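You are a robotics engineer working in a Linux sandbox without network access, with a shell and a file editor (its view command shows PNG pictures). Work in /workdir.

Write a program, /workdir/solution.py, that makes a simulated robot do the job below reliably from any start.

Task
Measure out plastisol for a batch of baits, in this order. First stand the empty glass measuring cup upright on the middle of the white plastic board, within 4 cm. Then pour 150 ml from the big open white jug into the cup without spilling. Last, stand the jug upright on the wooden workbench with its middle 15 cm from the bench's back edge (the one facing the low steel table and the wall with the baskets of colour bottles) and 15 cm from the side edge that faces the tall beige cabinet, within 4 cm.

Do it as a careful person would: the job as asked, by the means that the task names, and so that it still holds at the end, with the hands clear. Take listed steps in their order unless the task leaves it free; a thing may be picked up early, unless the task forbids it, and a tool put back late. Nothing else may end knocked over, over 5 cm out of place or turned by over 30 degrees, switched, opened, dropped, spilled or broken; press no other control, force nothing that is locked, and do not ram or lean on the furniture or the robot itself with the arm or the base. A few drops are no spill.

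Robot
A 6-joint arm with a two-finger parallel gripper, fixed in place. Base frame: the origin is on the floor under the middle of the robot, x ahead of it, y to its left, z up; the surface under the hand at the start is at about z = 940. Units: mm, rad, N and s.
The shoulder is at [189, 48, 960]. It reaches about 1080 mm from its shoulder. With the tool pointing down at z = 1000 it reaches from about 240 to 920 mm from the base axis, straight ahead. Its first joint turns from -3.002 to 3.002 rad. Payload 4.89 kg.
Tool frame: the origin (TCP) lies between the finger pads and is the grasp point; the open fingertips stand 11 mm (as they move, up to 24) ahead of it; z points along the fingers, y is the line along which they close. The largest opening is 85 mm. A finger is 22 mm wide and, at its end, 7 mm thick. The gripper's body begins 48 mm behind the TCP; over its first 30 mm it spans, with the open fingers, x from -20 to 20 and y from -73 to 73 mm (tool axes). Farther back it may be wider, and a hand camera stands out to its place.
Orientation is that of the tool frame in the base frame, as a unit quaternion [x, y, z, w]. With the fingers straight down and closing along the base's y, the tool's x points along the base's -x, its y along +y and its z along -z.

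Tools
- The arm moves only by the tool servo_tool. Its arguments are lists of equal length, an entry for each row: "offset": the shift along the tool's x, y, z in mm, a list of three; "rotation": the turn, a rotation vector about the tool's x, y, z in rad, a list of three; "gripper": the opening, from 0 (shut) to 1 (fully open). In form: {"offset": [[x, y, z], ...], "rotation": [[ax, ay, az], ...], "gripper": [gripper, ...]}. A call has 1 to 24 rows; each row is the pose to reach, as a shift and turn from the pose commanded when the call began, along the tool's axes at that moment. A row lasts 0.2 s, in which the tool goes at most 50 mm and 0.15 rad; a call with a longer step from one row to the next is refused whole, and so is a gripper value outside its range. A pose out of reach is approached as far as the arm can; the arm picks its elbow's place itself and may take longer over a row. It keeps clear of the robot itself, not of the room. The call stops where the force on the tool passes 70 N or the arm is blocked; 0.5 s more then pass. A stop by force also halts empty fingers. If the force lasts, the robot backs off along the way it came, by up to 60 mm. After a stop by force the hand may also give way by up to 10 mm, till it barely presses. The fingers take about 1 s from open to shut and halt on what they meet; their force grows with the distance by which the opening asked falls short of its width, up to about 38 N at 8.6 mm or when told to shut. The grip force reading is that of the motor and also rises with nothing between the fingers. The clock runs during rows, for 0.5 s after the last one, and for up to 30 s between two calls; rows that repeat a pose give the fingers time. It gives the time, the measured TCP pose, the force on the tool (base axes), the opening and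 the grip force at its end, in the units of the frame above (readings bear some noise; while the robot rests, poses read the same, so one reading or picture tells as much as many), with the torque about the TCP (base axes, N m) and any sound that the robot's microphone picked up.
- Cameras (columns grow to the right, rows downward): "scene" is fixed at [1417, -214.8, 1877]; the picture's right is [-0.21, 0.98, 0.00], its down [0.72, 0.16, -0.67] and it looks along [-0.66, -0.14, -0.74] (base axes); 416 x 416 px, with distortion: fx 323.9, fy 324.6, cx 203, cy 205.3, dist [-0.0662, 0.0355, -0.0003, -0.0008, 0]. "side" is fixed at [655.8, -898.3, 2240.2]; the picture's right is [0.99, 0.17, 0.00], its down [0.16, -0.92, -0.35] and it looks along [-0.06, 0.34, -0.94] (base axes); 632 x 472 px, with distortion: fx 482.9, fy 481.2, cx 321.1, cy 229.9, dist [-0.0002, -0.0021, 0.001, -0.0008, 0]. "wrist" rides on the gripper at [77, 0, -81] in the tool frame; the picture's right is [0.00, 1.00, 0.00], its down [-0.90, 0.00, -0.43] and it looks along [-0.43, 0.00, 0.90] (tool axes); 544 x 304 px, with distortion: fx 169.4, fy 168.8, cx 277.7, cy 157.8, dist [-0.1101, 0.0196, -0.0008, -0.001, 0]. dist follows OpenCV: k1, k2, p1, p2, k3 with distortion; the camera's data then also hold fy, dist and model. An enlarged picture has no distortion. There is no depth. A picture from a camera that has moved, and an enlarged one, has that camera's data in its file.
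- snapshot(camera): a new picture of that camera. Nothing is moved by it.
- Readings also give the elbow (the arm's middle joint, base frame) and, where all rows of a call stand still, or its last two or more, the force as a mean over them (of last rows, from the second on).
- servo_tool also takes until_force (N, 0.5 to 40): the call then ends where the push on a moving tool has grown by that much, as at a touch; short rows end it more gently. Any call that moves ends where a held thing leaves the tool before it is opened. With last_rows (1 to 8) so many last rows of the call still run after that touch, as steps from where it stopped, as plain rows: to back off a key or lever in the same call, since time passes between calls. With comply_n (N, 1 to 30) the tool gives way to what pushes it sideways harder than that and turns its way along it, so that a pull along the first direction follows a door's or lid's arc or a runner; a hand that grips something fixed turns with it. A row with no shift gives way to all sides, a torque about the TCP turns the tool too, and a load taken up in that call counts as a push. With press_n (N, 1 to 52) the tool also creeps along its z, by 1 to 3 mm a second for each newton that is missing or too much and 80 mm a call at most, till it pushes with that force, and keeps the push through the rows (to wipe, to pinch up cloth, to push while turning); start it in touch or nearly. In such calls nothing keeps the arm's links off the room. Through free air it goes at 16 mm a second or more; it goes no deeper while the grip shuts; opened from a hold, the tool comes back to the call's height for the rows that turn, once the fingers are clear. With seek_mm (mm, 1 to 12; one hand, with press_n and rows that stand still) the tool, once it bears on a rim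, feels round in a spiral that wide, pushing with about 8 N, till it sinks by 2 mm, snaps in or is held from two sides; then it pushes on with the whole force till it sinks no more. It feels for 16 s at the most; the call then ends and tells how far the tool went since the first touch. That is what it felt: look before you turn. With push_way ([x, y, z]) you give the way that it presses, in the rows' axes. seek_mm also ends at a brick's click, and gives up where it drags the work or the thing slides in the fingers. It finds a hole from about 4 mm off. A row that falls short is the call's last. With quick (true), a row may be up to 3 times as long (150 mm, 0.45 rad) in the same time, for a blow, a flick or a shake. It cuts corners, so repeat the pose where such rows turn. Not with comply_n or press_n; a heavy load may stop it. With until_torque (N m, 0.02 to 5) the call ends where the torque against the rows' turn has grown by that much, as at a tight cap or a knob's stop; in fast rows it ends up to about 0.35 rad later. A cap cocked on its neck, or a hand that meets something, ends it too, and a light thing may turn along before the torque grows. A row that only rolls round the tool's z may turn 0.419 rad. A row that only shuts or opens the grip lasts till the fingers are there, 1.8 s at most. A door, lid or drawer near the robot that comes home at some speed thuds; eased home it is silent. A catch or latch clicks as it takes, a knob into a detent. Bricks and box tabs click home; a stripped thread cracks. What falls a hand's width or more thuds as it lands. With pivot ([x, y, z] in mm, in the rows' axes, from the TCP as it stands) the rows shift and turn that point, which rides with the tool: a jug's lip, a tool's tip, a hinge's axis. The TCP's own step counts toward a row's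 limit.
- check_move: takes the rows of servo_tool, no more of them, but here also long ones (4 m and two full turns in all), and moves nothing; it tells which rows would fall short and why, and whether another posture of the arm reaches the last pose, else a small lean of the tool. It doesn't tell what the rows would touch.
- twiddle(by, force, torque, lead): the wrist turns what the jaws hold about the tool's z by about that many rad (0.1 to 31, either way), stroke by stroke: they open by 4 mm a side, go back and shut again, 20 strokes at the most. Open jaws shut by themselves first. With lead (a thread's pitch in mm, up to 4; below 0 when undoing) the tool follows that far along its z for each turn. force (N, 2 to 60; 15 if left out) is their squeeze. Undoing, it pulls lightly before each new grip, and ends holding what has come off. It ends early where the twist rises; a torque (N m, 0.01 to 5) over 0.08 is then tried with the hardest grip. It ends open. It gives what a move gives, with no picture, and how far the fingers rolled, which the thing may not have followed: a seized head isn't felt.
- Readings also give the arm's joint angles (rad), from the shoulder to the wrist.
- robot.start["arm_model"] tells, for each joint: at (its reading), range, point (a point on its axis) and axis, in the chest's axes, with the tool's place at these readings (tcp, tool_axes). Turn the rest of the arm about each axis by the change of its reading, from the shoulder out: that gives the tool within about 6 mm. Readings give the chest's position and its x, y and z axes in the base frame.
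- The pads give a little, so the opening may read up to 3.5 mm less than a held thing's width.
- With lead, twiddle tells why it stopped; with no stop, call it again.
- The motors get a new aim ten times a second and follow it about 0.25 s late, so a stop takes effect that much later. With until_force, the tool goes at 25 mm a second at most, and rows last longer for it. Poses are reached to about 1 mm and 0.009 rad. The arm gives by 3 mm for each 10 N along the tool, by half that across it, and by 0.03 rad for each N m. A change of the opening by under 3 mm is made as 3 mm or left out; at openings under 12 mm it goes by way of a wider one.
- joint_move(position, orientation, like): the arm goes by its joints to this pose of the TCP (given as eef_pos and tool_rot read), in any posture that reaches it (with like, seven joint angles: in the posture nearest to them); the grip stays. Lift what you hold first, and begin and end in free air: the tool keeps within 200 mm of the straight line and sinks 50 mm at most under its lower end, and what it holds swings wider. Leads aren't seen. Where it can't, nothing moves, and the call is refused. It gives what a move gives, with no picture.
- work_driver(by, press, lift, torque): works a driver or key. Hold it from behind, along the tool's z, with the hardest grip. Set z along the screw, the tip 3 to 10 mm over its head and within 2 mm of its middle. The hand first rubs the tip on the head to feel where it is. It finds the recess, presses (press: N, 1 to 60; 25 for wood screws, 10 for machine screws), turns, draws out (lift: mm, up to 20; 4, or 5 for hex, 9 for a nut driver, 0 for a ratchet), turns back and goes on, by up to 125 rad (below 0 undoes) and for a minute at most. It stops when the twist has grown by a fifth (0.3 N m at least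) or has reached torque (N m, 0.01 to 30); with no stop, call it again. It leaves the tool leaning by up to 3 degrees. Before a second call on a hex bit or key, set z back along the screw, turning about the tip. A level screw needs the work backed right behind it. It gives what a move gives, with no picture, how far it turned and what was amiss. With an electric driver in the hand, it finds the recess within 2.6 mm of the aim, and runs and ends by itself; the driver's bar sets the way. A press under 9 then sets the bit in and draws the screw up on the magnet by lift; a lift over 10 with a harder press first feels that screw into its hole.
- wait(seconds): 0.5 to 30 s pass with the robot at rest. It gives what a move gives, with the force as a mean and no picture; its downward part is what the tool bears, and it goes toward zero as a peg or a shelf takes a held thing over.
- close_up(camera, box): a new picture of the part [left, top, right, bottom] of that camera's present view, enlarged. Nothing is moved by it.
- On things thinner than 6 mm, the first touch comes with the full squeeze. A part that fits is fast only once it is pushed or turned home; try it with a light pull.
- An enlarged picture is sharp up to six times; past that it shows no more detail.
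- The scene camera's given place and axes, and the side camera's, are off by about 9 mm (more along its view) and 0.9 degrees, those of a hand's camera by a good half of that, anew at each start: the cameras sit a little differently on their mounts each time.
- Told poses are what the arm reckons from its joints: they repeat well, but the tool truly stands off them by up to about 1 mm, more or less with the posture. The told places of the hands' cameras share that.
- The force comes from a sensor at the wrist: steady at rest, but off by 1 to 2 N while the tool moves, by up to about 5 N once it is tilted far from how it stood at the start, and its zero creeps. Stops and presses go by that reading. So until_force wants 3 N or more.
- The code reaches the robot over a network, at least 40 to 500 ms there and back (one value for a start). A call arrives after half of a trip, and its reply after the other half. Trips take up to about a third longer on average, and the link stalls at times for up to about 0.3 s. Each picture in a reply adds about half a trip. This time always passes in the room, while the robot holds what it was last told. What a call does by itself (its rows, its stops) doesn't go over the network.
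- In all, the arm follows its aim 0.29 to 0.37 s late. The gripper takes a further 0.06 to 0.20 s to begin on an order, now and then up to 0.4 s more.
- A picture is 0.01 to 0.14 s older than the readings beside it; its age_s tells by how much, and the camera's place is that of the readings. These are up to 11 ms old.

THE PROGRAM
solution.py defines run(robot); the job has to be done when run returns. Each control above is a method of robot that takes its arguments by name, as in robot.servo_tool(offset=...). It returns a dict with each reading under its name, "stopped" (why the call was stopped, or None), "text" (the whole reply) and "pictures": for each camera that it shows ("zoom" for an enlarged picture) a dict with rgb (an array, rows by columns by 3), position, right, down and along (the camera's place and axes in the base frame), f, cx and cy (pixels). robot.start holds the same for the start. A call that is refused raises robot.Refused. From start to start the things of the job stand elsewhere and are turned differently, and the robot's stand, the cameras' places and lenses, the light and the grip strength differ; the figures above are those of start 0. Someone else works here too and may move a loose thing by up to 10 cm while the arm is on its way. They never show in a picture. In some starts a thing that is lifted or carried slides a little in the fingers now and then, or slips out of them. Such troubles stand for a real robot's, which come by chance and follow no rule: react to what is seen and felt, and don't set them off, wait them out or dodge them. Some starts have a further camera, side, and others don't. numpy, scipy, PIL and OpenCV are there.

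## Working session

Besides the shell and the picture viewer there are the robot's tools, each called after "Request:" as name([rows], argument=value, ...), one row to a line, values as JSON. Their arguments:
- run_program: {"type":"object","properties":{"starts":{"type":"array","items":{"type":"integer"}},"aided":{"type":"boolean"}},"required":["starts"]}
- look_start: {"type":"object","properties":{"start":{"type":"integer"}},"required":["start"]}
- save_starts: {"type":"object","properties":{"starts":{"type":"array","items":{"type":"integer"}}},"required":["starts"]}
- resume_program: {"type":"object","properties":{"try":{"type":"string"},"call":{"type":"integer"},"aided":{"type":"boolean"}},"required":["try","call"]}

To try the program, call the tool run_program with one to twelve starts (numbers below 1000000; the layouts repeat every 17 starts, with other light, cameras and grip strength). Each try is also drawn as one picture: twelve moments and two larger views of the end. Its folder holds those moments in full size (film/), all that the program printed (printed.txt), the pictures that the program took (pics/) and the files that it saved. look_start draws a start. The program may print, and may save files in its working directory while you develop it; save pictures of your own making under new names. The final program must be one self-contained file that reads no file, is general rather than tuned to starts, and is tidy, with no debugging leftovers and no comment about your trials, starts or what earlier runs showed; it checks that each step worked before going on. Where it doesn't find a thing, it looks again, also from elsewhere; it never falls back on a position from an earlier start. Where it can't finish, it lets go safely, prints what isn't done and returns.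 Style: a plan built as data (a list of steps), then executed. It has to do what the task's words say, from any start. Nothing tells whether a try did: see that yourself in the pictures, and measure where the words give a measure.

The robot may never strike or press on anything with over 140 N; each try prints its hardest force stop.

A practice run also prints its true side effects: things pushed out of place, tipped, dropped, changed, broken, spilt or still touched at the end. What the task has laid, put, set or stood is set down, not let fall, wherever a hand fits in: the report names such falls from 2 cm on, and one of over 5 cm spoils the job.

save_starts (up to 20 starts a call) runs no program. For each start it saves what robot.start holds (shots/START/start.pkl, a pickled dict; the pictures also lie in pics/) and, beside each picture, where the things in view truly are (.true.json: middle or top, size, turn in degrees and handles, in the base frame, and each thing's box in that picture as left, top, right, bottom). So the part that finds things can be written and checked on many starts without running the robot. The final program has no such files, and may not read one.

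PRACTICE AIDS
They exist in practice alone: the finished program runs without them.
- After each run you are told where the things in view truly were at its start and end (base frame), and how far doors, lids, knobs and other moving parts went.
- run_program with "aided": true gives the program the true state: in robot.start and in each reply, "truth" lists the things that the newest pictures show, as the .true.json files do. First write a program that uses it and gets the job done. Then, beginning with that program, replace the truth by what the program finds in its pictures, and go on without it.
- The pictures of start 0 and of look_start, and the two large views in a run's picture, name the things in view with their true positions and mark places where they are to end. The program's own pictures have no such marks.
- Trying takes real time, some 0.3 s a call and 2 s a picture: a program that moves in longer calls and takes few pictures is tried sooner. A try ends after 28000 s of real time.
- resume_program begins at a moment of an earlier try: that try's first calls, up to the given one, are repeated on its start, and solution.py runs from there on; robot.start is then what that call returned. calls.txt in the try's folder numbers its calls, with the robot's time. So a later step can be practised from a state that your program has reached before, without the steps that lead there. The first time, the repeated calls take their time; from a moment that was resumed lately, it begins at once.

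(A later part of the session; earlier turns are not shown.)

```bash
cd /workdir; cat src/40_views.py src/50_finding.py src/60_gauge.py
```

```text
# ---------------------------------------------------------------- pictures

class View:
    """A picture and the place of its camera; mend is a rigid move that corrects that place."""

    def __init__(self, picture, mend=np.eye(4), tool=None, opening=None):
        self.picture, self.tool, self.opening = picture, tool, opening
        self.rgb = np.asarray(picture["rgb"], np.float32)
        self.height, self.width = self.rgb.shape[:2]
        axes = np.column_stack([picture[name] for name in ("right", "down", "along")])
        self.camera = mend @ pose(picture["position"], axes)
        self.eye = self.camera[:3, 3]
        self.focal = np.array([picture["f"], picture.get("fy") or picture["f"]])
        self.centre = np.array([picture["cx"], picture["cy"]])
        self.lens = np.zeros(5) if picture.get("dist") is None else np.asarray(picture["dist"], float)

    def project(self, points):
        x, y, z = np.moveaxis(apply(inverse(self.camera), points), -1, 0)
        x, y = np.clip([x, y] / np.maximum(z, 1), -9, 9)
        k1, k2, p1, p2, k3 = self.lens
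        r2 = np.minimum(x * x + y * y, 5)
        scale = 1 + r2 * (k1 + r2 * (k2 + r2 * k3))
        bent = np.stack([x * scale + 2 * p1 * x * y + p2 * (r2 + 2 * x * x),
                         y * scale + 2 * p2 * x * y + p1 * (r2 + 2 * y * y)], -1)
        return self.centre + self.focal * bent

    def pixel(self, point):
        """The size of a pixel at the point, in mm."""
        return np.linalg.norm(point - self.eye, axis=-1) / self.focal[0]

    def sample(self, image, points):
        """The values of an image of this view at points in the room; NaN outside the picture."""
        u, v = np.moveaxis(self.project(points), -1, 0)
        return ndimage.map_coordinates(image, [v, u], order=1, cval=np.nan)

    def shade(self, mix, blur):
        """A mix of the logarithms of red, green and blue, smoothed; NaN where the fingers are."""
        image = ndimage.gaussian_filter(np.log(self.rgb + 12) @ np.asarray(mix, np.float32), blur)
        if self.tool is not None:
            half, tip = self.opening / 2, 25 - self.opening / 7
            pad = [(half - 1, tip), (half + 9, tip), (half - 1, tip - 45), (half + 17, tip - 45)]
            links = [(half, tip - 40), (half + 28, tip - 36), (74, -62), (0, -72)]
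            for part, side in product((pad, links), (1, -1)):
                corners = apply(self.tool, [(x, side * y, z) for x in (-13, 13) for y, z in part])
                cv2.fillConvexPoly(image, cv2.convexHull(np.int32(self.project(corners).round())), np.nan)
        return image


class Eyes:
    """Takes pictures, with the hand camera's place corrected by what the survey found."""

    def __init__(self, robot, hand):
        self.robot, self.hand = robot, hand
        self.mount = np.eye(4)
        self.first_tool = hand.tool

    def from_hand(self, picture, tool):
        return View(picture, tool @ self.mount @ inverse(tool), tool, self.hand.opening)

    def snapshot(self):
        return self.from_hand(self.robot.snapshot(camera="wrist")["pictures"]["wrist"], self.hand.tool)

    def close_up(self, camera, point, radius):
        """An enlarged picture of all that is within radius of the point."""
        moved = self.hand.tool @ inverse(self.first_tool) if camera == "wrist" else np.eye(4)
        whole = View(self.robot.start["pictures"][camera], moved)
        across = facing(point, point - whole.eye, whole.camera[:3, 0])
        pixels = whole.project(apply(across, ring(radius, 0, 12)))
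        low, high = np.clip([pixels.min(0), pixels.max(0)], 0, [whole.width, whole.height]).astype(int)
        if (high - low).min() < 10:
            raise Trouble(f"the {camera} camera does not see that place")
        picture = self.robot.close_up(camera=camera, box=[*low.tolist(), *high.tolist()])["pictures"]["zoom"]
        return self.from_hand(picture, self.hand.tool) if camera == "wrist" else View(picture)


# ---------------------------------------------------------------- finding things in pictures

GREY, RED, BLUE, WOODY = (1 / 3, 1 / 3, 1 / 3), (1, 0, 0), (0, 0, 1), (1, 0, -1)
BENCH_HEIGHT = 940.0


def grid(centre, reach, step):
    """Points (rows, columns, 3) on the level plane round the centre."""
    steps = np.arange(-int(reach / step), int(reach / step) + 1) * step
    return np.asarray(centre, float) + steps[:, None] * X + steps[:, None, None] * Y


def mount_error(views, middle):
    """The rigid move of the hand camera on the tool that makes its views of the bench agree."""
    step = 2.0
    plane = grid(middle, 450, step)
    plans, seen, wooden = [], [], []
    for view in views:
        fine, coarse = (view.sample(view.shade(GREY, blur), plane) for blur in (0.7, 3.0))
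        plans.append(np.uint8(128 + 127 * np.tanh(np.nan_to_num(fine - coarse) / 0.08)))
        seen.append(ndimage.minimum_filter(np.isfinite(fine), 21))
        wooden.append(ndimage.minimum_filter(view.sample(view.shade(WOODY, 0.7), plane) > 0.25, 17))
    eyes, rays, tools, flat = [], [], [], []
    for a, b in combinations(range(len(views)), 2):
        here = cv2.goodFeaturesToTrack(plans[a], 600, 0.003, 6, mask=np.uint8(seen[a] & seen[b]), blockSize=9)
        if here is None:
            continue
        there = cv2.calcOpticalFlowPyrLK(plans[a], plans[b], here, None, winSize=(17, 17), maxLevel=2)[0]
        alike = [np.corrcoef(*(cv2.getRectSubPix(plans[k], (17, 17), spot[0].clip(0, len(plane) - 1)).ravel()
                               + np.eye(289)[0] for k, spot in ((a, p), (b, q))))[0, 1] > 0.8
                 for p, q in zip(here, there)]
        for p, q in zip(here[alike, 0], there[alike, 0]):
            ends = [plane[0, 0] + step * np.r_[spot, 0] for spot in (p, q)]
            tools.append([views[k].tool for k in (a, b)])
            eyes.append([apply(inverse(views[k].tool), views[k].eye) for k in (a, b)])
            rays.append([unit(end - views[k].eye) @ views[k].tool[:3, :3] for k, end in zip((a, b), ends)])
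            flat.append(wooden[a][int(p[1]), int(p[0])])
    if len(flat) < 40:
        raise Trouble("the views of the bench have too little in common")
    eyes, rays, tools = np.array(eyes), np.array(rays), np.array(tools)

    def mount(v):
        return pose(eyes[0, 0]) @ twist(3 * v[:3], 0.006 * v[3:]) @ pose(-eyes[0, 0])

    def misses(v):
        starts = np.einsum("nkij,nkj->kni", tools[..., :3, :3], apply(mount(v), eyes))
        starts += tools[..., :3, 3].swapaxes(0, 1)
        ways = np.einsum("nkij,nkj->kni", tools[..., :3, :3], rays @ mount(v)[:3, :3].T)
        hits = starts + ways * (middle[2] - starts[..., 2:]) / ways[..., 2:]
        apart = ((starts[0] - starts[1]) * unit(np.cross(*ways))).sum(1)
        return np.r_[apart, (hits[0] - hits[1])[flat, :2].ravel(), 0.5 * v]

    v = np.zeros(6)
    for scale in (4.0, 0.8):
        v = optimize.least_squares(misses, v, loss="cauchy", f_scale=scale).x
    return mount(v)


def best_pose(score, guess, stages):
    """Searches round a standing pose, in stages of (reach, step, turn, turn step) in mm and degrees.

    score(spots, yaw) rates many places at once. Returns the best pose and its rating.
    """
    spot, yaw = guess[:3, 3], yaw_of(guess)
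    for reach, step, swing, swing_step in stages:
        spots = grid(spot, reach, step).reshape(-1, 1, 3)
        yaws = yaw + np.arange(-swing, swing + 0.01, swing_step) * DEG
        ratings = np.array([score(spots, angle) for angle in yaws])
        row, column = np.unravel_index(np.argmax(ratings), ratings.shape)
        spot, yaw = spots[column, 0], yaws[row]
    return standing(spot, yaw), ratings.max()


def agreement(differences, scale):
    """From -1 to 1, how far the differences in each row are all well above 0. Unseen ones count 0."""
    return np.tanh(np.nan_to_num(differences) / scale).mean(-1)


def edge_score(views, mix, blur, points, outward, scale):
    """Rates places by how much higher the shade is just inside an outline than just outside."""
    images = [view.shade(mix, blur) for view in views]

    def score(spots, yaw):
        inner, outer = (spots + apply(turn(Z, yaw), points + side * outward) for side in (-1, 1))
        return np.mean([agreement(view.sample(image, inner) - view.sample(image, outer), scale)
                        for view, image in zip(views, images)], 0)
    return score


def spot_bench(views, middle):
    """The corner of the wooden top that is nearest to the robot."""
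    along = np.arange(10, 560, 20)[:, None]
    edge = best_pose(edge_score(views, RED, 1.5, along * X, 10 * Y, 0.9), pose(middle), [(400, 10, 8, 2)])[0]
    spots = apply(edge, np.arange(-800, 300, 4)[:, None, None] * X)
    spots = spots[np.abs(spots[:, 0, 0] - middle[0]) < 420]
    sides = edge_score(views, np.add(RED, WOODY), 1.5, -along * Y, -10 * X, 1.2)(spots, yaw_of(edge))
    corner = standing(spots[np.argmax(sides), 0], yaw_of(edge))
    points, outward = np.vstack([along * X, -along * Y]), np.repeat([Y, -X], len(along), 0)
    return best_pose(edge_score(views, RED, 0.9, points, 3.5 * outward, 1.0), corner,
                     [(27, 3, 3, 0.75), (4.5, 1.5, 1, 0.25)])


def spot_board(views, guess, reach):
    """The board, by its white field between the grey handles."""
    x, y = BOARD_FIELD / 2
    share = np.linspace(-0.9, 0.9, 10)[:, None]
    points = np.vstack([share * x * X + y * Y, share * x * X - y * Y,
                        share * y * Y * 0.8 + x * X, share * y * Y * 0.8 - x * X])
    outward = np.repeat([Y, -Y, X, -X], len(share), 0)
    rough = best_pose(edge_score(views, BLUE, 2.0, points, 14 * outward, 0.5), guess,
                      [(reach, 15, 90, 10), (15, 4, 6, 2)])[0]
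    return best_pose(edge_score(views, BLUE, 1.0, points, 6 * outward, 0.5), rough, [(12, 1.5, 4, 1)])


def rim_radius(angles):
    return CUP_RIM + 14.5 * np.maximum(1 - np.abs(wrap(angles)) / (36 * DEG), 0) ** 2


def spot_cup(views, guess, stages):
    """The cup from above, by its dark rim, which thins out at the spout."""
    angles = np.arange(-177, 180, 6) * DEG
    spout = np.abs(angles) < 16 * DEG
    shades = {}

    def score(spots, yaw):
        width = 5.5 if len(spots) < 2000 else 8.0
        ratings = []
        for view in views:
            if (view, width) not in shades:
                shades[view, width] = view.shade(GREY, 0.27 * width / view.pixel(apply(guess, CUP_HEIGHT * Z)))
            inner, on, outer = (view.sample(shades[view, width], spots + CUP_RIM_HEIGHT * Z
                                            + (rim_radius(angles) + side)[:, None] * heading(angles + yaw))
                                for side in (-width, 0, width))
            ridge = np.minimum(inner, outer) - on
            ratings.append(agreement(ridge[:, ~spout], 0.6))
        return np.mean(ratings, 0)
    return best_pose(score, guess, stages)


def jug_outline(eye, spots, count):
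    """Where the outline of a jug at each spot lies on its skin, and the directions out of it."""
    outward = ring(1, 0, count)
    heights = np.r_[8, np.arange(170, 230, 6), JUG_HEIGHT]
    radii = np.interp(heights, *JUG_PROFILE.T)
    spread = (((spots - eye) * outward).sum(-1)[..., None] + radii) / (eye[2] - spots[..., 2:] - heights)
    widest = spread.argmax(-1)
    return spots + radii[widest, None] * outward + heights[widest, None] * Z, outward


def spot_jug_body(views, guess, reach):
    """The jug from above, by its white outline."""
    def stage(start, width, stages):
        images = [view.shade(BLUE, 0.4 * width / view.pixel(apply(guess, 190 * Z))) for view in views]

        def score(spots, yaw):
            ratings = []
            for view, image in zip(views, images):
                points, outward = jug_outline(view.eye, spots, 48)
                ratings.append(agreement(view.sample(image, points - width * outward)
                                         - view.sample(image, points + width * outward), 0.6))
            return np.mean(ratings, 0)
        return best_pose(score, start, stages)

    return stage(stage(guess, 9, [(reach, 7, 0, 1)])[0], 3, [(8, 1.5, 0, 1), (1.2, 0.3, 0, 1)])


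def crossing(view, image, points, across):
    """How sharply the image changes across the points, either way."""
    return np.abs(view.sample(image, points - across) - view.sample(image, points + across))


def spot_jug_mouth(view, body, reach):
    """The jug as placed by the ring of its mouth; it differs from the body's place if the jug leans."""
    image = view.shade(GREY, 0.5 / view.pixel(apply(body, JUG_HEIGHT * Z)))
    outward = ring(1, 0, 60)

    def score(spots, yaw):
        return np.mean([agreement(crossing(view, image, spots + JUG_HEIGHT * Z + radius * outward,
                                           0.7 * outward), 0.03) for radius in (17, 18, 19, 20)], 0)
    return best_pose(score, body, [(reach, 1, 0, 1), (1, 0.3, 0, 1)])


def spot_jug_handle(view, jug):
    """Turns the jug's pose to where two straight edges run outward over its shoulder."""
    image = view.shade(GREY, 0.8 / view.pixel(apply(jug, JUG_HEIGHT * Z)))
    radii = np.linspace(27, 55, 12)
    spine = -radii[:, None] * X + np.interp(radii, [38, 47, 53, 60], [258, 252, 240, 220])[:, None] * Z

    def score(spots, yaw):
        middle, aside = spots + apply(turn(Z, yaw), spine), heading(yaw + np.pi / 2)
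        sides = [agreement(crossing(view, image, middle + side * aside, 1.3 * aside), 0.12)
                 for side in (-8.3, 8.3)]
        return np.sqrt(sides[0] * sides[1])
    rough = best_pose(score, jug, [(1.5, 1.5, 180, 1.5)])[0]
    found, rating = best_pose(score, rough, [(0.8, 0.4, 2, 0.5)])
    return standing(jug[:3, 3], bearing(jug[:3, 3] - apply(found, -48 * X))), rating


def spot_hold(view):
    """How far the jug in the hand has sagged and dropped, by its outline beyond the fingers."""
    images = [view.shade(mix, 0.7) for mix in (GREY, WOODY)]
    slides = list(product(np.arange(-12, 21) * DEG, range(-9, 37, 3)))
    ratings = []
    for slide in slides:
        jug = view.tool @ inverse(sagged(*slide))
        points, outward = jug_outline(apply(inverse(jug), view.eye), np.zeros(3), 120)
        at_foot, near = points[:, 2] < 50, (outward[:, 0] < -0.1) & (points[:, 2] < 230)
        points = apply(jug, points)
        across = 1.5 * view.pixel(points)[:, None] * outward @ jug[:3, :3].T
        edges = np.tanh(sum(crossing(view, image, points, across) for image in images) / 0.2)
        ratings.append(np.mean([np.nansum(edges[part]) / (np.isfinite(edges[part]).sum() + 2)
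                                for part in (near & at_foot, near & ~at_foot)]))
    return slides[np.argmax(ratings)], max(ratings)


# ---------------------------------------------------------------- reading the level in the cup

def inner_radius(level):
    return 40.8 + 0.085 * level


def millilitres(level):
    low, high = inner_radius(0), inner_radius(level)
    return np.pi * level * (low * low + low * high + high * high) / 3000


def outline_fits(view, cup, reach):
    """How well the cup's outline fits a slanting view, for each shift in pixels within reach (mm)."""
    foot, pixel = cup[:3, 3], view.pixel(cup[:3, 3])
    front = bearing(view.eye - foot)
    angles = front + np.linspace(-110, 110, 80) * DEG
    heights = np.linspace(10, 95, 22)[:, None]
    curves = [(rim_radius(angles - yaw_of(cup)) + side)[:, None] * heading(angles) + CUP_RIM_HEIGHT * Z
              for side in (2.3, -1.2)]
    curves += [(inner_radius(heights) + 3.2) * heading(front + side * np.pi / 2) + heights * Z
               for side in (-1, 1)]
    curves += [42.5 * heading(front + np.linspace(-75, 75, 40) * DEG)]
    slopes = np.stack(np.gradient(view.shade(GREY, 0.8 / pixel))[::-1], -1) / pixel
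    slopes /= np.sqrt((slopes ** 2).sum(-1, keepdims=True) + 0.08 ** 2)
    reach = int(reach / pixel)
    slopes = np.pad(np.float32(slopes), [(reach, reach), (reach, reach), (0, 0)])
    fit = 0
    for curve, weight in zip(curves, (1, 1, 0.6, 0.6, 1)):
        pixels = view.project(foot + curve).clip(0, [view.width - 1, view.height - 1])
        normals = unit(np.gradient(view.project(foot + curve), axis=0)[:, ::-1] * [1, -1])
        fit += weight * np.abs(sum(slopes[v:v + 2 * reach + 1, u:u + 2 * reach + 1] @ np.float32(normal)
                                   for (u, v), normal in zip(np.int32(pixels.round()), normals))) / len(curve)
    return fit


class Gauge:
    """Reads how much is in the cup, by comparing pictures of the fixed camera with one of it empty.

    The near and the far wall are unrolled, so that the liquid's foot and its top become level lines.
    """

    STEP = 0.25
    LEVELS = np.arange(-14, 62, STEP)

    def __init__(self, view, cup):
        fits = outline_fits(view, cup, 45)
        offset = np.array(np.unravel_index(np.argmax(fits), fits.shape))[::-1] - len(fits) // 2
        floor = apply(cup, CUP_FLOOR * Z)
        angles = bearing(view.eye - floor) + np.linspace(-56, 56, 96) * DEG + np.array([0, np.pi])[:, None, None]
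        levels = self.LEVELS[:, None, None]
        pixels = view.project(floor + inner_radius(levels) * heading(angles) + levels * Z) + offset
        self.pixels = np.moveaxis(pixels, -1, 0)[::-1]
        slope = np.arcsin(unit(view.eye - floor)[2])
        self.blur = 0.55 / np.cos(slope) / self.STEP
        # What is seen through the glass seems lower than it is.
        self.refraction = 3 * (np.tan(slope + 0.08) - np.tan(np.arcsin(np.sin(slope + 0.08) / 1.5)))
        self.foot_odds = -((self.LEVELS + self.refraction - 0.8) * np.cos(slope) / 1.8) ** 2
        self.start_from(view)

    def start_from(self, view):
        self.empty, self.feet = self.walls(view), [0 * self.LEVELS]

    def walls(self, view):
        """Brightness and blue-green tint by wall (near, far), level and direction."""
        return np.array([ndimage.map_coordinates(view.shade(mix, 0.7), self.pixels, order=1, mode="nearest")
                         for mix in (GREY, (-2, 1, 1))])

    def steps(self, walls):
        """The step in brightness and tint at each level, in each eighth of each wall."""
        parts = walls.reshape(walls.shape[:3] + (8, -1)).mean(-1)
        return 2.5 * self.blur * ndimage.gaussian_filter1d(parts, self.blur, 2, order=1)

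    def above(self, profile, height):
        return np.interp(self.LEVELS + height, self.LEVELS, profile)

    def lines(self, steps):
        """How clearly a level or slightly slanting line runs across a wall, at each level."""
        parts = np.log1p(np.minimum(steps, 0.15) / 0.012).T
        return np.max([np.mean([self.above(part, rise) for part, rise in zip(parts, np.linspace(-slant, slant, 8))], 0)
                       for slant in self.blur * self.STEP * np.arange(-2, 3)], 0)

    def read(self, view):
        """How wet the cup looks (0 to 1), amounts in ml and how well each of them fits the picture."""
        walls = self.walls(view)
        changes = self.steps(walls - self.empty)
        near, far = map(self.lines, np.minimum(*np.linalg.norm([self.steps(walls), changes], axis=1)))
        changed = np.linalg.norm(ndimage.uniform_filter(walls - self.empty, (1, 1, 5, 7)), axis=0)
        near_wet, far_wet = np.clip(changed / 0.04 - 0.5, 0, 1).mean(-1)
        wetness = near_wet[(self.LEVELS > 2) & (self.LEVELS < 35)].mean()
        if wetness > 0.5:
            self.feet.append(self.lines(np.maximum(changes[1, 0], 0)))
        foot = self.LEVELS[np.argmax(self.foot_odds + np.mean(self.feet, 0))]
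        # The top is the lowest strong line on the near wall; above it, the far wall is as it was.
        near = np.where(self.LEVELS > foot + 1.5 + 0.7 * self.blur, near, np.median(near))
        crossed = np.maximum.accumulate(near)
        far_wet = ndimage.uniform_filter1d(far_wet, 12)
        ending = 0.5 * far + 1.5 * (self.above(far_wet, -2) - self.above(far_wet, 2.5))
        ending = np.max([self.above(ending, rise) for rise in np.linspace(0, self.refraction + 1, 9)], 0)
        fits = near + ending - 0.7 * np.maximum(self.above(crossed, -3.5), np.median(near) + 0.3)
        return wetness, millilitres(self.LEVELS - foot), fits


class Flow:
    """Many guesses at the amount in the cup and the flow, weeded out by pictures and weighings."""

    COUNT = 20000
    FADING_TIME = 4.2
    NEWTONS_PER_ML = 0.0101

    def __init__(self, amount):
        self.random = np.random.default_rng(0)
        self.amounts, self.weighed = np.full((2, self.COUNT), float(amount))
        self.rates = np.zeros(self.COUNT)

    @property
    def amount(self):
        return np.median(self.amounts)

    @property
    def rate(self):
        return np.median(self.rates)

    def some(self, share):
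        return self.random.random(self.COUNT) < share

    def scatter(self, size):
        return self.random.normal(0, size, self.COUNT)

    def may_start(self, chance):
        gushes = self.some(chance) * self.random.triangular(2, 8, 65, self.COUNT)
        self.rates = np.where(self.rates > 0, self.rates, gushes)

    def swell(self):
        self.rates += self.some(0.9) * self.random.uniform(0, 14, self.COUNT)

    def run(self, seconds):
        seconds = max(seconds, 0.01)
        self.may_start(0.02 * seconds)
        fading = np.exp(self.scatter(0.17 * np.sqrt(seconds)) - seconds / self.FADING_TIME)
        self.amounts += self.rates * (1 + fading) / 2 * (seconds + self.scatter(0.08))
        self.rates *= fading * ~self.some(seconds * np.where(self.rates < 5, 0.3, 0.02))

    def stop(self):
        self.amounts += self.rates * self.scatter(0.25)
        self.rates *= 0

    def seconds_until(self, amount):
        share = (amount - self.amounts) / (self.FADING_TIME * self.rates + 0.01)
        return -self.FADING_TIME * np.log(max(1 - np.median(share), 0.01))

    def keep(self, odds):
        kept = np.searchsorted(np.cumsum(odds) / odds.sum(), (np.arange(self.COUNT) + 0.5) / self.COUNT)
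        self.amounts, self.rates, self.weighed = self.amounts[kept], self.rates[kept], self.weighed[kept]

    def see(self, wetness, amounts, fits):
        doubt = (self.amounts > 25) * self.some(0.03) * self.scatter(18)
        self.amounts, self.weighed = self.amounts + doubt, self.weighed + doubt
        odds = np.exp(3 * fits)
        odds = 0.03 + np.interp(self.amounts, amounts, odds / odds[amounts > 0].mean())
        self.keep(np.where(self.amounts > 4, odds * np.interp(wetness, [0.2, 0.8], [0.05, 1]),
                           np.interp(wetness, [0.4, 0.8], [1, 0.02])))

    def weigh(self, loss, noise):
        misses = (self.NEWTONS_PER_ML * (self.amounts - self.weighed) - loss) / noise
        self.keep((1 + misses ** 2 / 5) ** -3)
        self.weighed = self.amounts.copy()
```

```bash
cd /workdir; cat src/70_job.py
```

```text
# ---------------------------------------------------------------- what is known, and looking

TARGET_ML = 150.0
JUG_PLACE = np.array([150.0, -150.0, 0.0])
WORK_AREA = np.array([450.0, -450.0, BENCH_HEIGHT])
SURVEY_POSES = [facing([280, -430, 1370], -Z, -X), facing([400, -380, 1370], -Z, Y),
                facing([540, -330, 1370], [0.45, 0, -1], X)]
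SURVEY_SHIFTS = [(0, 0, 0), (40, -70, 0), (20, 80, 20)]


class Job:
    """The robot and what it has found. The bench's frame lies at its back corner by the cabinet."""

    def __init__(self, robot):
        self.hand = Hand(robot)
        self.eyes = Eyes(robot, self.hand)
        self.watcher = View(robot.start["pictures"]["scene"]).eye
        self.bench = self.board = self.cup = self.jug = self.cup_sight = None
        self.held = self.hold = self.jug_weight = self.way_down = None
        self.sag = self.amount = 0.0
        self.surveys = 0
        self.jug_leans = self.poured = self.checked = False

    def space(self, low=False, without=None, load=(), opening=None):
        """The room to move in. Unless low, it leaves out a hand's width over the whole bench."""
        opening = self.hand.opening if opening is None else opening
        x, y, top = WORK_AREA + [-300, 300, 0] if self.bench is None else self.bench[:3, 3]
        clutter = JUG_HEIGHT + 12 if self.jug is None else BOARD_THICKNESS if low else 85
        bench, cabinet = ([x, y - 1200, 0], [x + 1800, y, top + clutter]), ([x - 2000, y - 800, 0], [x - 470, y, 2500])
        shapes = {"cup": [(0, 62, CUP_HEIGHT), (-70, 20, CUP_HEIGHT - 8)],
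                  "jug": [(0, 76, 200), (0, 58, 232), (-40, 25, 268), (0, 22, JUG_HEIGHT)]}
        posts = []
        for name, parts in shapes.items():
            thing = getattr(self, name)
            for along, radius, height in parts if thing is not None and name != without else []:
                x, y, z = apply(thing, [along, 0, height])
                posts.append((x, y, radius, z))
        return Space([bench, cabinet], posts, opening, load)

    def carrying(self, name, hold):
        balls = CUP_BALLS if name == "cup" else JUG_BALLS
        return self.space(True, name, load_of(balls, hold), 20)

    def bearing_of_watcher(self):
        return bearing(self.watcher - self.board[:3, 3])

    def from_board(self, point):
        """How far the point is from the board, seen from above."""
        return np.linalg.norm(np.maximum(np.abs(apply(inverse(self.board), point))[:2] - BOARD_SIZE / 2, 0))

    def grounded(self, thing):
        """The pose in which the thing stands on what is below it."""
        ground = self.bench if self.from_board(thing[:3, 3]) else self.board
        return standing(np.r_[thing[:2, 3], ground[2, 3]], yaw_of(thing))


def survey(job):
    """Looks over the bench from three places, corrects the hand camera's mount and finds the things."""
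    hand, eyes = job.hand, job.eyes
    aside = pose(SURVEY_SHIFTS[job.surveys % len(SURVEY_SHIFTS)])
    job.surveys += 1
    if job.surveys == 1:
        # Up from the things on the bench and away from the robot's own head.
        way = SURVEY_POSES[1][:3, 3] - hand.tool[:3, 3]
        hand.move(pose(way * [0.6, 0.2, 0.7]) @ hand.tool)
    views = []
    for place in SURVEY_POSES:
        hand.travel(aside @ place, job.space())
        views.append(eyes.snapshot())
    bench = job.bench
    if bench is None:
        eyes.mount = mount_error(views, WORK_AREA) @ eyes.mount
        views = [eyes.from_hand(view.picture, view.tool) for view in views]
        bench = sure(spot_bench(views, WORK_AREA), 0.08, "bench")
    job.board = sure(spot_board(views, bench @ pose([450, -250, BOARD_THICKNESS]), 330), 0.42, "board")
    middle = bench @ pose([280, -250, 0])
    job.jug = sure(spot_jug_body(views, middle, 330), 0.28, "jug")
    job.bench = bench
    job.cup = job.grounded(spot_cup(views, middle, [(330, 5, 0, 1), (6, 2, 180, 20)])[0])


def sure(finding, least, name):
    place, rating = finding
    if not rating >= least:
        raise Trouble(f"the {name} is not to be seen")
    return place


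def look_down(job, point, height, aside=0.0):
    """Brings the hand camera over the point, with the point clear of the fingers in its picture."""
    inward = unit((SHOULDER - point) * [1, 1, 0])
    poses, costs = [], []
    for nearer in (0, 60, 120, 200):
        eye = point + height * Z + nearer * inward + aside * np.cross(Z, inward)
        for yaw in np.arange(0, 360, 20) * DEG:
            for dip in (24 * DEG, 14 * DEG, 4 * DEG):
                camera = facing(eye, point - eye, heading(yaw)) @ turn(Y, -dip)
                poses.append(camera @ inverse(CAMERA_ON_TOOL))
                costs.append(nearer / 25 + 3 * abs(dip - 18 * DEG))
    space = job.space()
    q = joints_for(np.array(poses), 1)
    costs = np.where(space.room(q) > 20, costs + np.abs(q - job.hand.joints).max(1), np.inf)
    job.hand.travel(poses[np.argmin(costs)], space)


def sight_cup(job, view):
    board, rating = spot_board([view], job.board, 120)
    if rating > 0.45:
        job.board = board
    rough = job.grounded(spot_cup([view], job.cup, [(130, 3, 0, 1)])[0])
    near = job.eyes.close_up("wrist", apply(rough, CUP_HEIGHT * Z), 110)
    cup, rating = spot_cup([near], rough, [(14, 2, 180, 10), (2, 0.7, 8, 2), (0.6, 0.3, 2, 1)])
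    return cup if rating > 0.5 else None


def sight_jug(job, view):
    rough = spot_jug_body([view], job.jug, 130)[0]
    near = job.eyes.close_up("wrist", apply(rough, 220 * Z), 95)
    body, rating = spot_jug_body([near], rough, 21)
    mouth, mouth_rating = spot_jug_mouth(near, body, 20)
    job.jug_leans = (job.from_board(body[:3, 3]) < JUG_RADIUS + 15 and mouth_rating > 0.6
                     and gap(body, mouth)[0] > 5)
    jug, handle_rating = spot_jug_handle(near, mouth if job.jug_leans else body)
    return jug if rating > 0.35 and handle_rating > 0.25 else None


def find(job, name):
    """Measures the thing's place from right above it, from other sides too if need be."""
    sight, height = {"cup": (sight_cup, CUP_HEIGHT), "jug": (sight_jug, 215)}[name]
    for aside in (0, 0, 70, -70):
        expected = getattr(job, name)
        look_down(job, apply(expected, height * Z), 258, aside)
        found = sight(job, job.eyes.snapshot())
        if found is not None:
            setattr(job, name, found)
            if gap(found, expected)[0] < 30:
                return
    setattr(job, name, None)
    raise Trouble(f"the {name} is not where it was")


def confirm(job, name):
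    """Checks, just before the fingers go in, that the thing has not been moved."""
    views, expected = [job.eyes.snapshot()], getattr(job, name)
    found = (spot_cup(views, expected, [(110, 3, 0, 1), (3, 1, 0, 1)]) if name == "cup"
             else spot_jug_body(views, expected, 110))[0]
    if gap(found, expected)[0] > (20 if name == "jug" and job.jug_leans else 8):
        raise Trouble(f"the {name} has been moved")


def sight_from_afar(job):
    return outline_fits(job.eyes.close_up("scene", apply(job.cup, 55 * Z), 200), job.cup, 130)


def check_cup(job):
    """Measures where the cup stands on the board, and notes where the fixed camera sees it."""
    find(job, "cup")
    job.cup_sight = sight_from_afar(job)


def check_hold(job):
    """Looks how the jug sits in the fingers. Returns how far it has slid towards their tips."""
    if job.hand.opening < 8:
        raise Trouble("the jug has left the fingers")
    (sag, drop), rating = spot_hold(job.eyes.snapshot())
    if rating < 0.48:
        return 0.0
    job.sag, job.hold = sag, sagged(sag)
    return drop


# ---------------------------------------------------------------- moving standing things

def plan_move(job, name, holds, places, rise, approach, opening):
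    """The first hold and place that the arm can serve with room to spare, and the way between."""
    thing = getattr(job, name)
    bare = job.space(True, name, opening=opening)
    for margins, group in product([(15, 8, 3), (-4,)], holds):
        failures = Counter()
        for margin, place, (number, hold) in product(margins, places, enumerate(group)):
            if failures[number] < 3 and all(bare.allows([end @ hold, end @ hold @ back(approach)], 1, margin)
                                            for end in (thing, place)):
                height = max(thing[2, 3] + rise, place[2, 3] + rise - BOARD_THICKNESS)
                start, goal = (raised(end @ hold, height - end[2, 3]) for end in (thing, place))
                way = job.carrying(name, hold).route(start, goal, 1, inverse(hold)[:3, 3])
                if way:
                    return hold, place, [start] + way
                failures[number] += 1
    raise Trouble(f"the arm finds no way to carry the {name}")


def take(job, name, hold, widths):
    """Shuts the fingers on the thing and checks that they hold the part that was meant."""
    job.checked = False
    job.hand.grip(0)
    if not widths[0] < job.hand.opening < widths[1]:
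        raise Trouble(f"the fingers missed the {name}")
    job.held, job.hold = name, hold


def lift(job, goal, unloaded):
    """Lifts the held thing and returns its weight."""
    job.hand.move(goal, mm=8)
    weight = job.hand.weigh() - unloaded
    if weight < 1.5 or job.hand.opening < 2:
        raise Trouble(f"the {job.held} did not come up with the hand")
    return weight


def release(job):
    job.hand.reopen()
    job.held = job.hold = job.way_down = None


def shift(job, name, holds, places, rise, approach, opening, widths):
    """Picks a standing thing up from above and stands it at one of the places."""
    hand = job.hand
    hold, place, way = plan_move(job, name, holds, places, rise, approach, opening)
    hand.grip(opening)
    hand.travel(getattr(job, name) @ hold @ back(approach), job.space())
    unloaded = hand.weigh()
    confirm(job, name)
    if hand.move(getattr(job, name) @ hold, mm=5, touch=12):
        raise Trouble(f"the fingers met the {name} on their way in")
    take(job, name, hold, widths)
    lift(job, way[0], unloaded)
    hand.sweep(way[1:], 1, pace=0.6)
    if not hand.move(raised(place @ hold, -14), mm=4, touch=7):
        raise Trouble(f"the {name} found no ground")
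    release(job)
    setattr(job, name, place)
    hand.move(hand.tool @ back(approach - max(0, hand.tool[2, 3] - (place @ hold)[2, 3])), mm=12)


def place_cup(job):
    """Stands the cup on the board, turned so that its handle doesn't hide the level from the camera."""
    job.cup_sight = None
    find(job, "cup")
    turns = sorted(np.arange(-165, 181, 15) * DEG, key=abs)
    places = [standing(job.board[:3, 3], job.bearing_of_watcher() + angle) @ pose(-CUP_MIDDLE) for angle in turns]
    shift(job, "cup", RIM_HOLDS, places, rise=45, approach=85, opening=38, widths=(2.5, 11))


def shift_jug(job, places):
    """Moves the standing jug by its neck, low over the bench."""
    shift(job, "jug", NECK_HOLDS, places, rise=30, approach=60, opening=62, widths=(28, 46))


# ---------------------------------------------------------------- the jug's way to the cup and back

LEVEL, TAKE_OFF, LANDING = 89 * DEG, 26 * DEG, 40 * DEG
WayDown = namedtuple("WayDown", "legs place tilt")


def pouring_line(job):
    """The direction and roll to pour with that leave the fixed camera the freest view of the cup."""
    space = Space(job.space(True).boxes, [], 20)

    def hiding(option):
        aside, roll = option[0] - job.bearing_of_watcher(), option[1]
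        return abs(np.cos(aside)) + 0.32 * (roll * np.sin(aside) > 0)

    for azimuth, roll in sorted(product(np.arange(105, 230, 5) * DEG, (18 * DEG, -18 * DEG)), key=hiding):
        poses = [pouring(job.cup, azimuth, tilt * DEG, share * roll, HANDLE_HOLD)
                 for tilt in range(92, 132, 6) for share in (1, 0.2)]
        if space.allows(poses, -1, 12):
            return azimuth, roll
    raise Trouble("the cup is out of reach for pouring")


def ways_to_cup(job, sag, origin):
    """Yields swings that tilt the jug level, their wrist bends and the way on to over the cup."""
    hold = sagged(sag)
    space = job.carrying("jug", hold)
    tilts = np.r_[np.arange(0, LEVEL + sag - DEG, 3 * DEG), LEVEL + sag]
    flips = [1 if tilt + HANDLE_LEAN < np.pi / 2 else -1 for tilt in tilts]
    over = pouring(job.cup, pouring_line(job)[0], LEVEL + 4 * DEG, 0, hold)
    lowest = np.min(apply(over @ inverse(hold), JUG_BALLS[:, :3])[:, 2] - JUG_BALLS[:, 3])
    over = raised(over, job.cup[2, 3] + CUP_HEIGHT + 42 - lowest)
    places = [apply(job.bench, [x, y, z]) for x in range(100, 400, 20) for y in range(-240, -90, 20)
              for z in (300, 315, 335, 360, 400)]
    places.sort(key=lambda place: 0.6 * np.linalg.norm(place - origin) + 0.5 * place[2]
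                + np.linalg.norm(place - over[:3, 3]))
    tried = 0
    for place in places:
        swing = swinging(place, tilts)
        if space.allows(swing, flips, 20):
            way = space.route(swing[-1], over, -1, rise=40, margin=25, detours=30)
            if way:
                yield swing, flips, way
            tried += 1
            if tried == 12:
                return


def plan_fetch(job, jug):
    """The jug's way from where it stands to over the cup, if it needs no great turn.

    It is given as poses that rock the jug forward on its foot, and legs of (poses, wrist bends).
    """
    rocking = [rocked(jug, tilt) @ HANDLE_HOLD for tilt in np.linspace(0, TAKE_OFF, 9)]
    lifted = raised(rocking[-1], 30)
    entry = [jug @ HANDLE_ENTRY @ back(100), jug @ HANDLE_ENTRY]
    if job.space(True, "jug", opening=32).allows(entry + rocking + [lifted], 1):
        for swing, flips, way in ways_to_cup(job, 0, lifted[:3, 3]):
            distance, angle = gap(lifted, swing[14])
            start = [lifted] + line(lifted, swing[14], 10, 0.05)
            if distance < 170 and angle < 32 * DEG and job.carrying("jug", HANDLE_HOLD).allows(start, 1):
                return rocking, [(start + swing[15:], [1] * len(start) + flips[15:]), (way, [-1] * len(way))]
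    return None


def ready_places(job):
    """Yields places, clear of the board and of the jug's last place, to take the jug up from."""
    for x, y in product(range(210, 80, -20), (-120, -90, -210, -240)):
        spot = apply(job.bench, [x, y, 0])
        if job.from_board(spot) > JUG_RADIUS + 8 and np.linalg.norm(spot - apply(job.bench, JUG_PLACE)) > 62:
            yield standing(spot, yaw_of(swinging(spot + 20 * X, [LANDING])[0] @ inverse(HANDLE_HOLD)))


def fetch_jug(job):
    """Takes the jug by its handle and brings it, lying level, over the cup."""
    hand = job.hand
    find(job, "jug")
    plan = None if job.jug_leans else plan_fetch(job, job.jug)
    if not plan:
        place = next((place for place in ready_places(job) if plan_fetch(job, place)), None)
        if place is None:
            raise Trouble("the arm finds no way to take the jug to the cup")
        shift_jug(job, [place])
        find(job, "jug")
        plan = None if job.jug_leans else plan_fetch(job, job.jug)
    if not plan:
        raise Trouble("the jug does not stand ready")
    rocking, legs = plan
    hand.grip(32)
    hand.travel(job.jug @ HANDLE_ENTRY @ back(100), job.space())
    unloaded = hand.weigh()
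    confirm(job, "jug")
    if hand.move(job.jug @ HANDLE_ENTRY, mm=5, touch=12):
        raise Trouble("the fingers met the jug on their way in")
    hand.move(rocking[0], mm=2)
    take(job, "jug", HANDLE_HOLD, (13, 21))
    hand.follow(rocking[1:])
    job.sag = 0.0
    job.way_down = WayDown([(poses[::-1], flips[::-1]) for poses, flips in legs[::-1]], job.jug, TAKE_OFF)
    job.jug_weight = lift(job, legs[0][0][0], unloaded)
    if check_hold(job) > 16:
        raise Trouble("the jug has slid in the fingers")
    for leg in legs:
        hand.sweep(*leg)
        check_hold(job)


def plan_return(job, spot):
    """The way from over the cup down to a spot on the bench."""
    space, bare = job.carrying("jug", job.hold), job.space(True, "jug", opening=32)
    last = int((LANDING + job.sag) / (3 * DEG)) + 3
    for swing, flips, way in ways_to_cup(job, job.sag, spot + JUG_HEIGHT * Z):
        places = [standing(spot, yaw * DEG) for yaw in range(0, 360, 15)]
        places.sort(key=lambda place: farness(swing[last], rocked(place, LANDING) @ job.hold))
        for place in places:
            rocking = [rocked(place, tilt) @ job.hold for tilt in np.linspace(LANDING, 0, 9)]
            if bare.allows(rocking + [rocking[-1] @ back(100)], 1, 15):
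                descent = space.route(swing[last], raised(rocking[0], 28), 1, detours=0)
                if descent:
                    return WayDown([(way[::-1] + swing[-1:], [-1] * (len(way) + 1)),
                                    (swing[last:][::-1] + descent, flips[last:][::-1] + [1] * len(descent))],
                                   place, LANDING)
    raise Trouble("the arm finds no way to take the jug to its place")


def set_jug_down(job):
    """Joins the way down where it is nearest, lands the jug on the edge of its foot and rocks it upright."""
    hand = job.hand
    legs, place, tilt = job.way_down
    _, first_leg, first = min((farness(hand.tool, P), n, k) for n, leg in enumerate(legs) for k, P in enumerate(leg[0]))
    for poses, flips in legs[first_leg:]:
        hand.sweep(poses[first:], flips[first:])
        first = 0
    check_hold(job)
    landed = rocked(place, tilt) @ job.hold
    hand.move(raised(landed, 26), mm=15)
    if not hand.move(raised(landed, -20), mm=5, touch=4):
        raise Trouble("the jug found no ground")
    early, job.way_down = hand.tool[2, 3] - landed[2, 3], None
    hand.follow([raised(rocked(place, share * tilt) @ job.hold, share * early)
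                 for share in np.linspace(1, 0, 13)[1:] ** 1.3])
    release(job)
    job.jug = place
    clear = hand.tool @ inverse(HANDLE_HOLD) @ HANDLE_ENTRY
    hand.follow(line(hand.tool, clear, 3, 1) + line(clear, clear @ back(100), 12, 1))


def place_jug(job):
    spot = apply(job.bench, JUG_PLACE)
    if job.held:
        job.way_down = plan_return(job, spot)
        job.hand.move(job.way_down.legs[0][0][0], mm=30, rad=0.1)
        set_jug_down(job)
    else:
        find(job, "jug")
        shift_jug(job, [standing(spot, yaw_of(job.jug) + angle) for angle in (0, 0.6, -0.6)])
```

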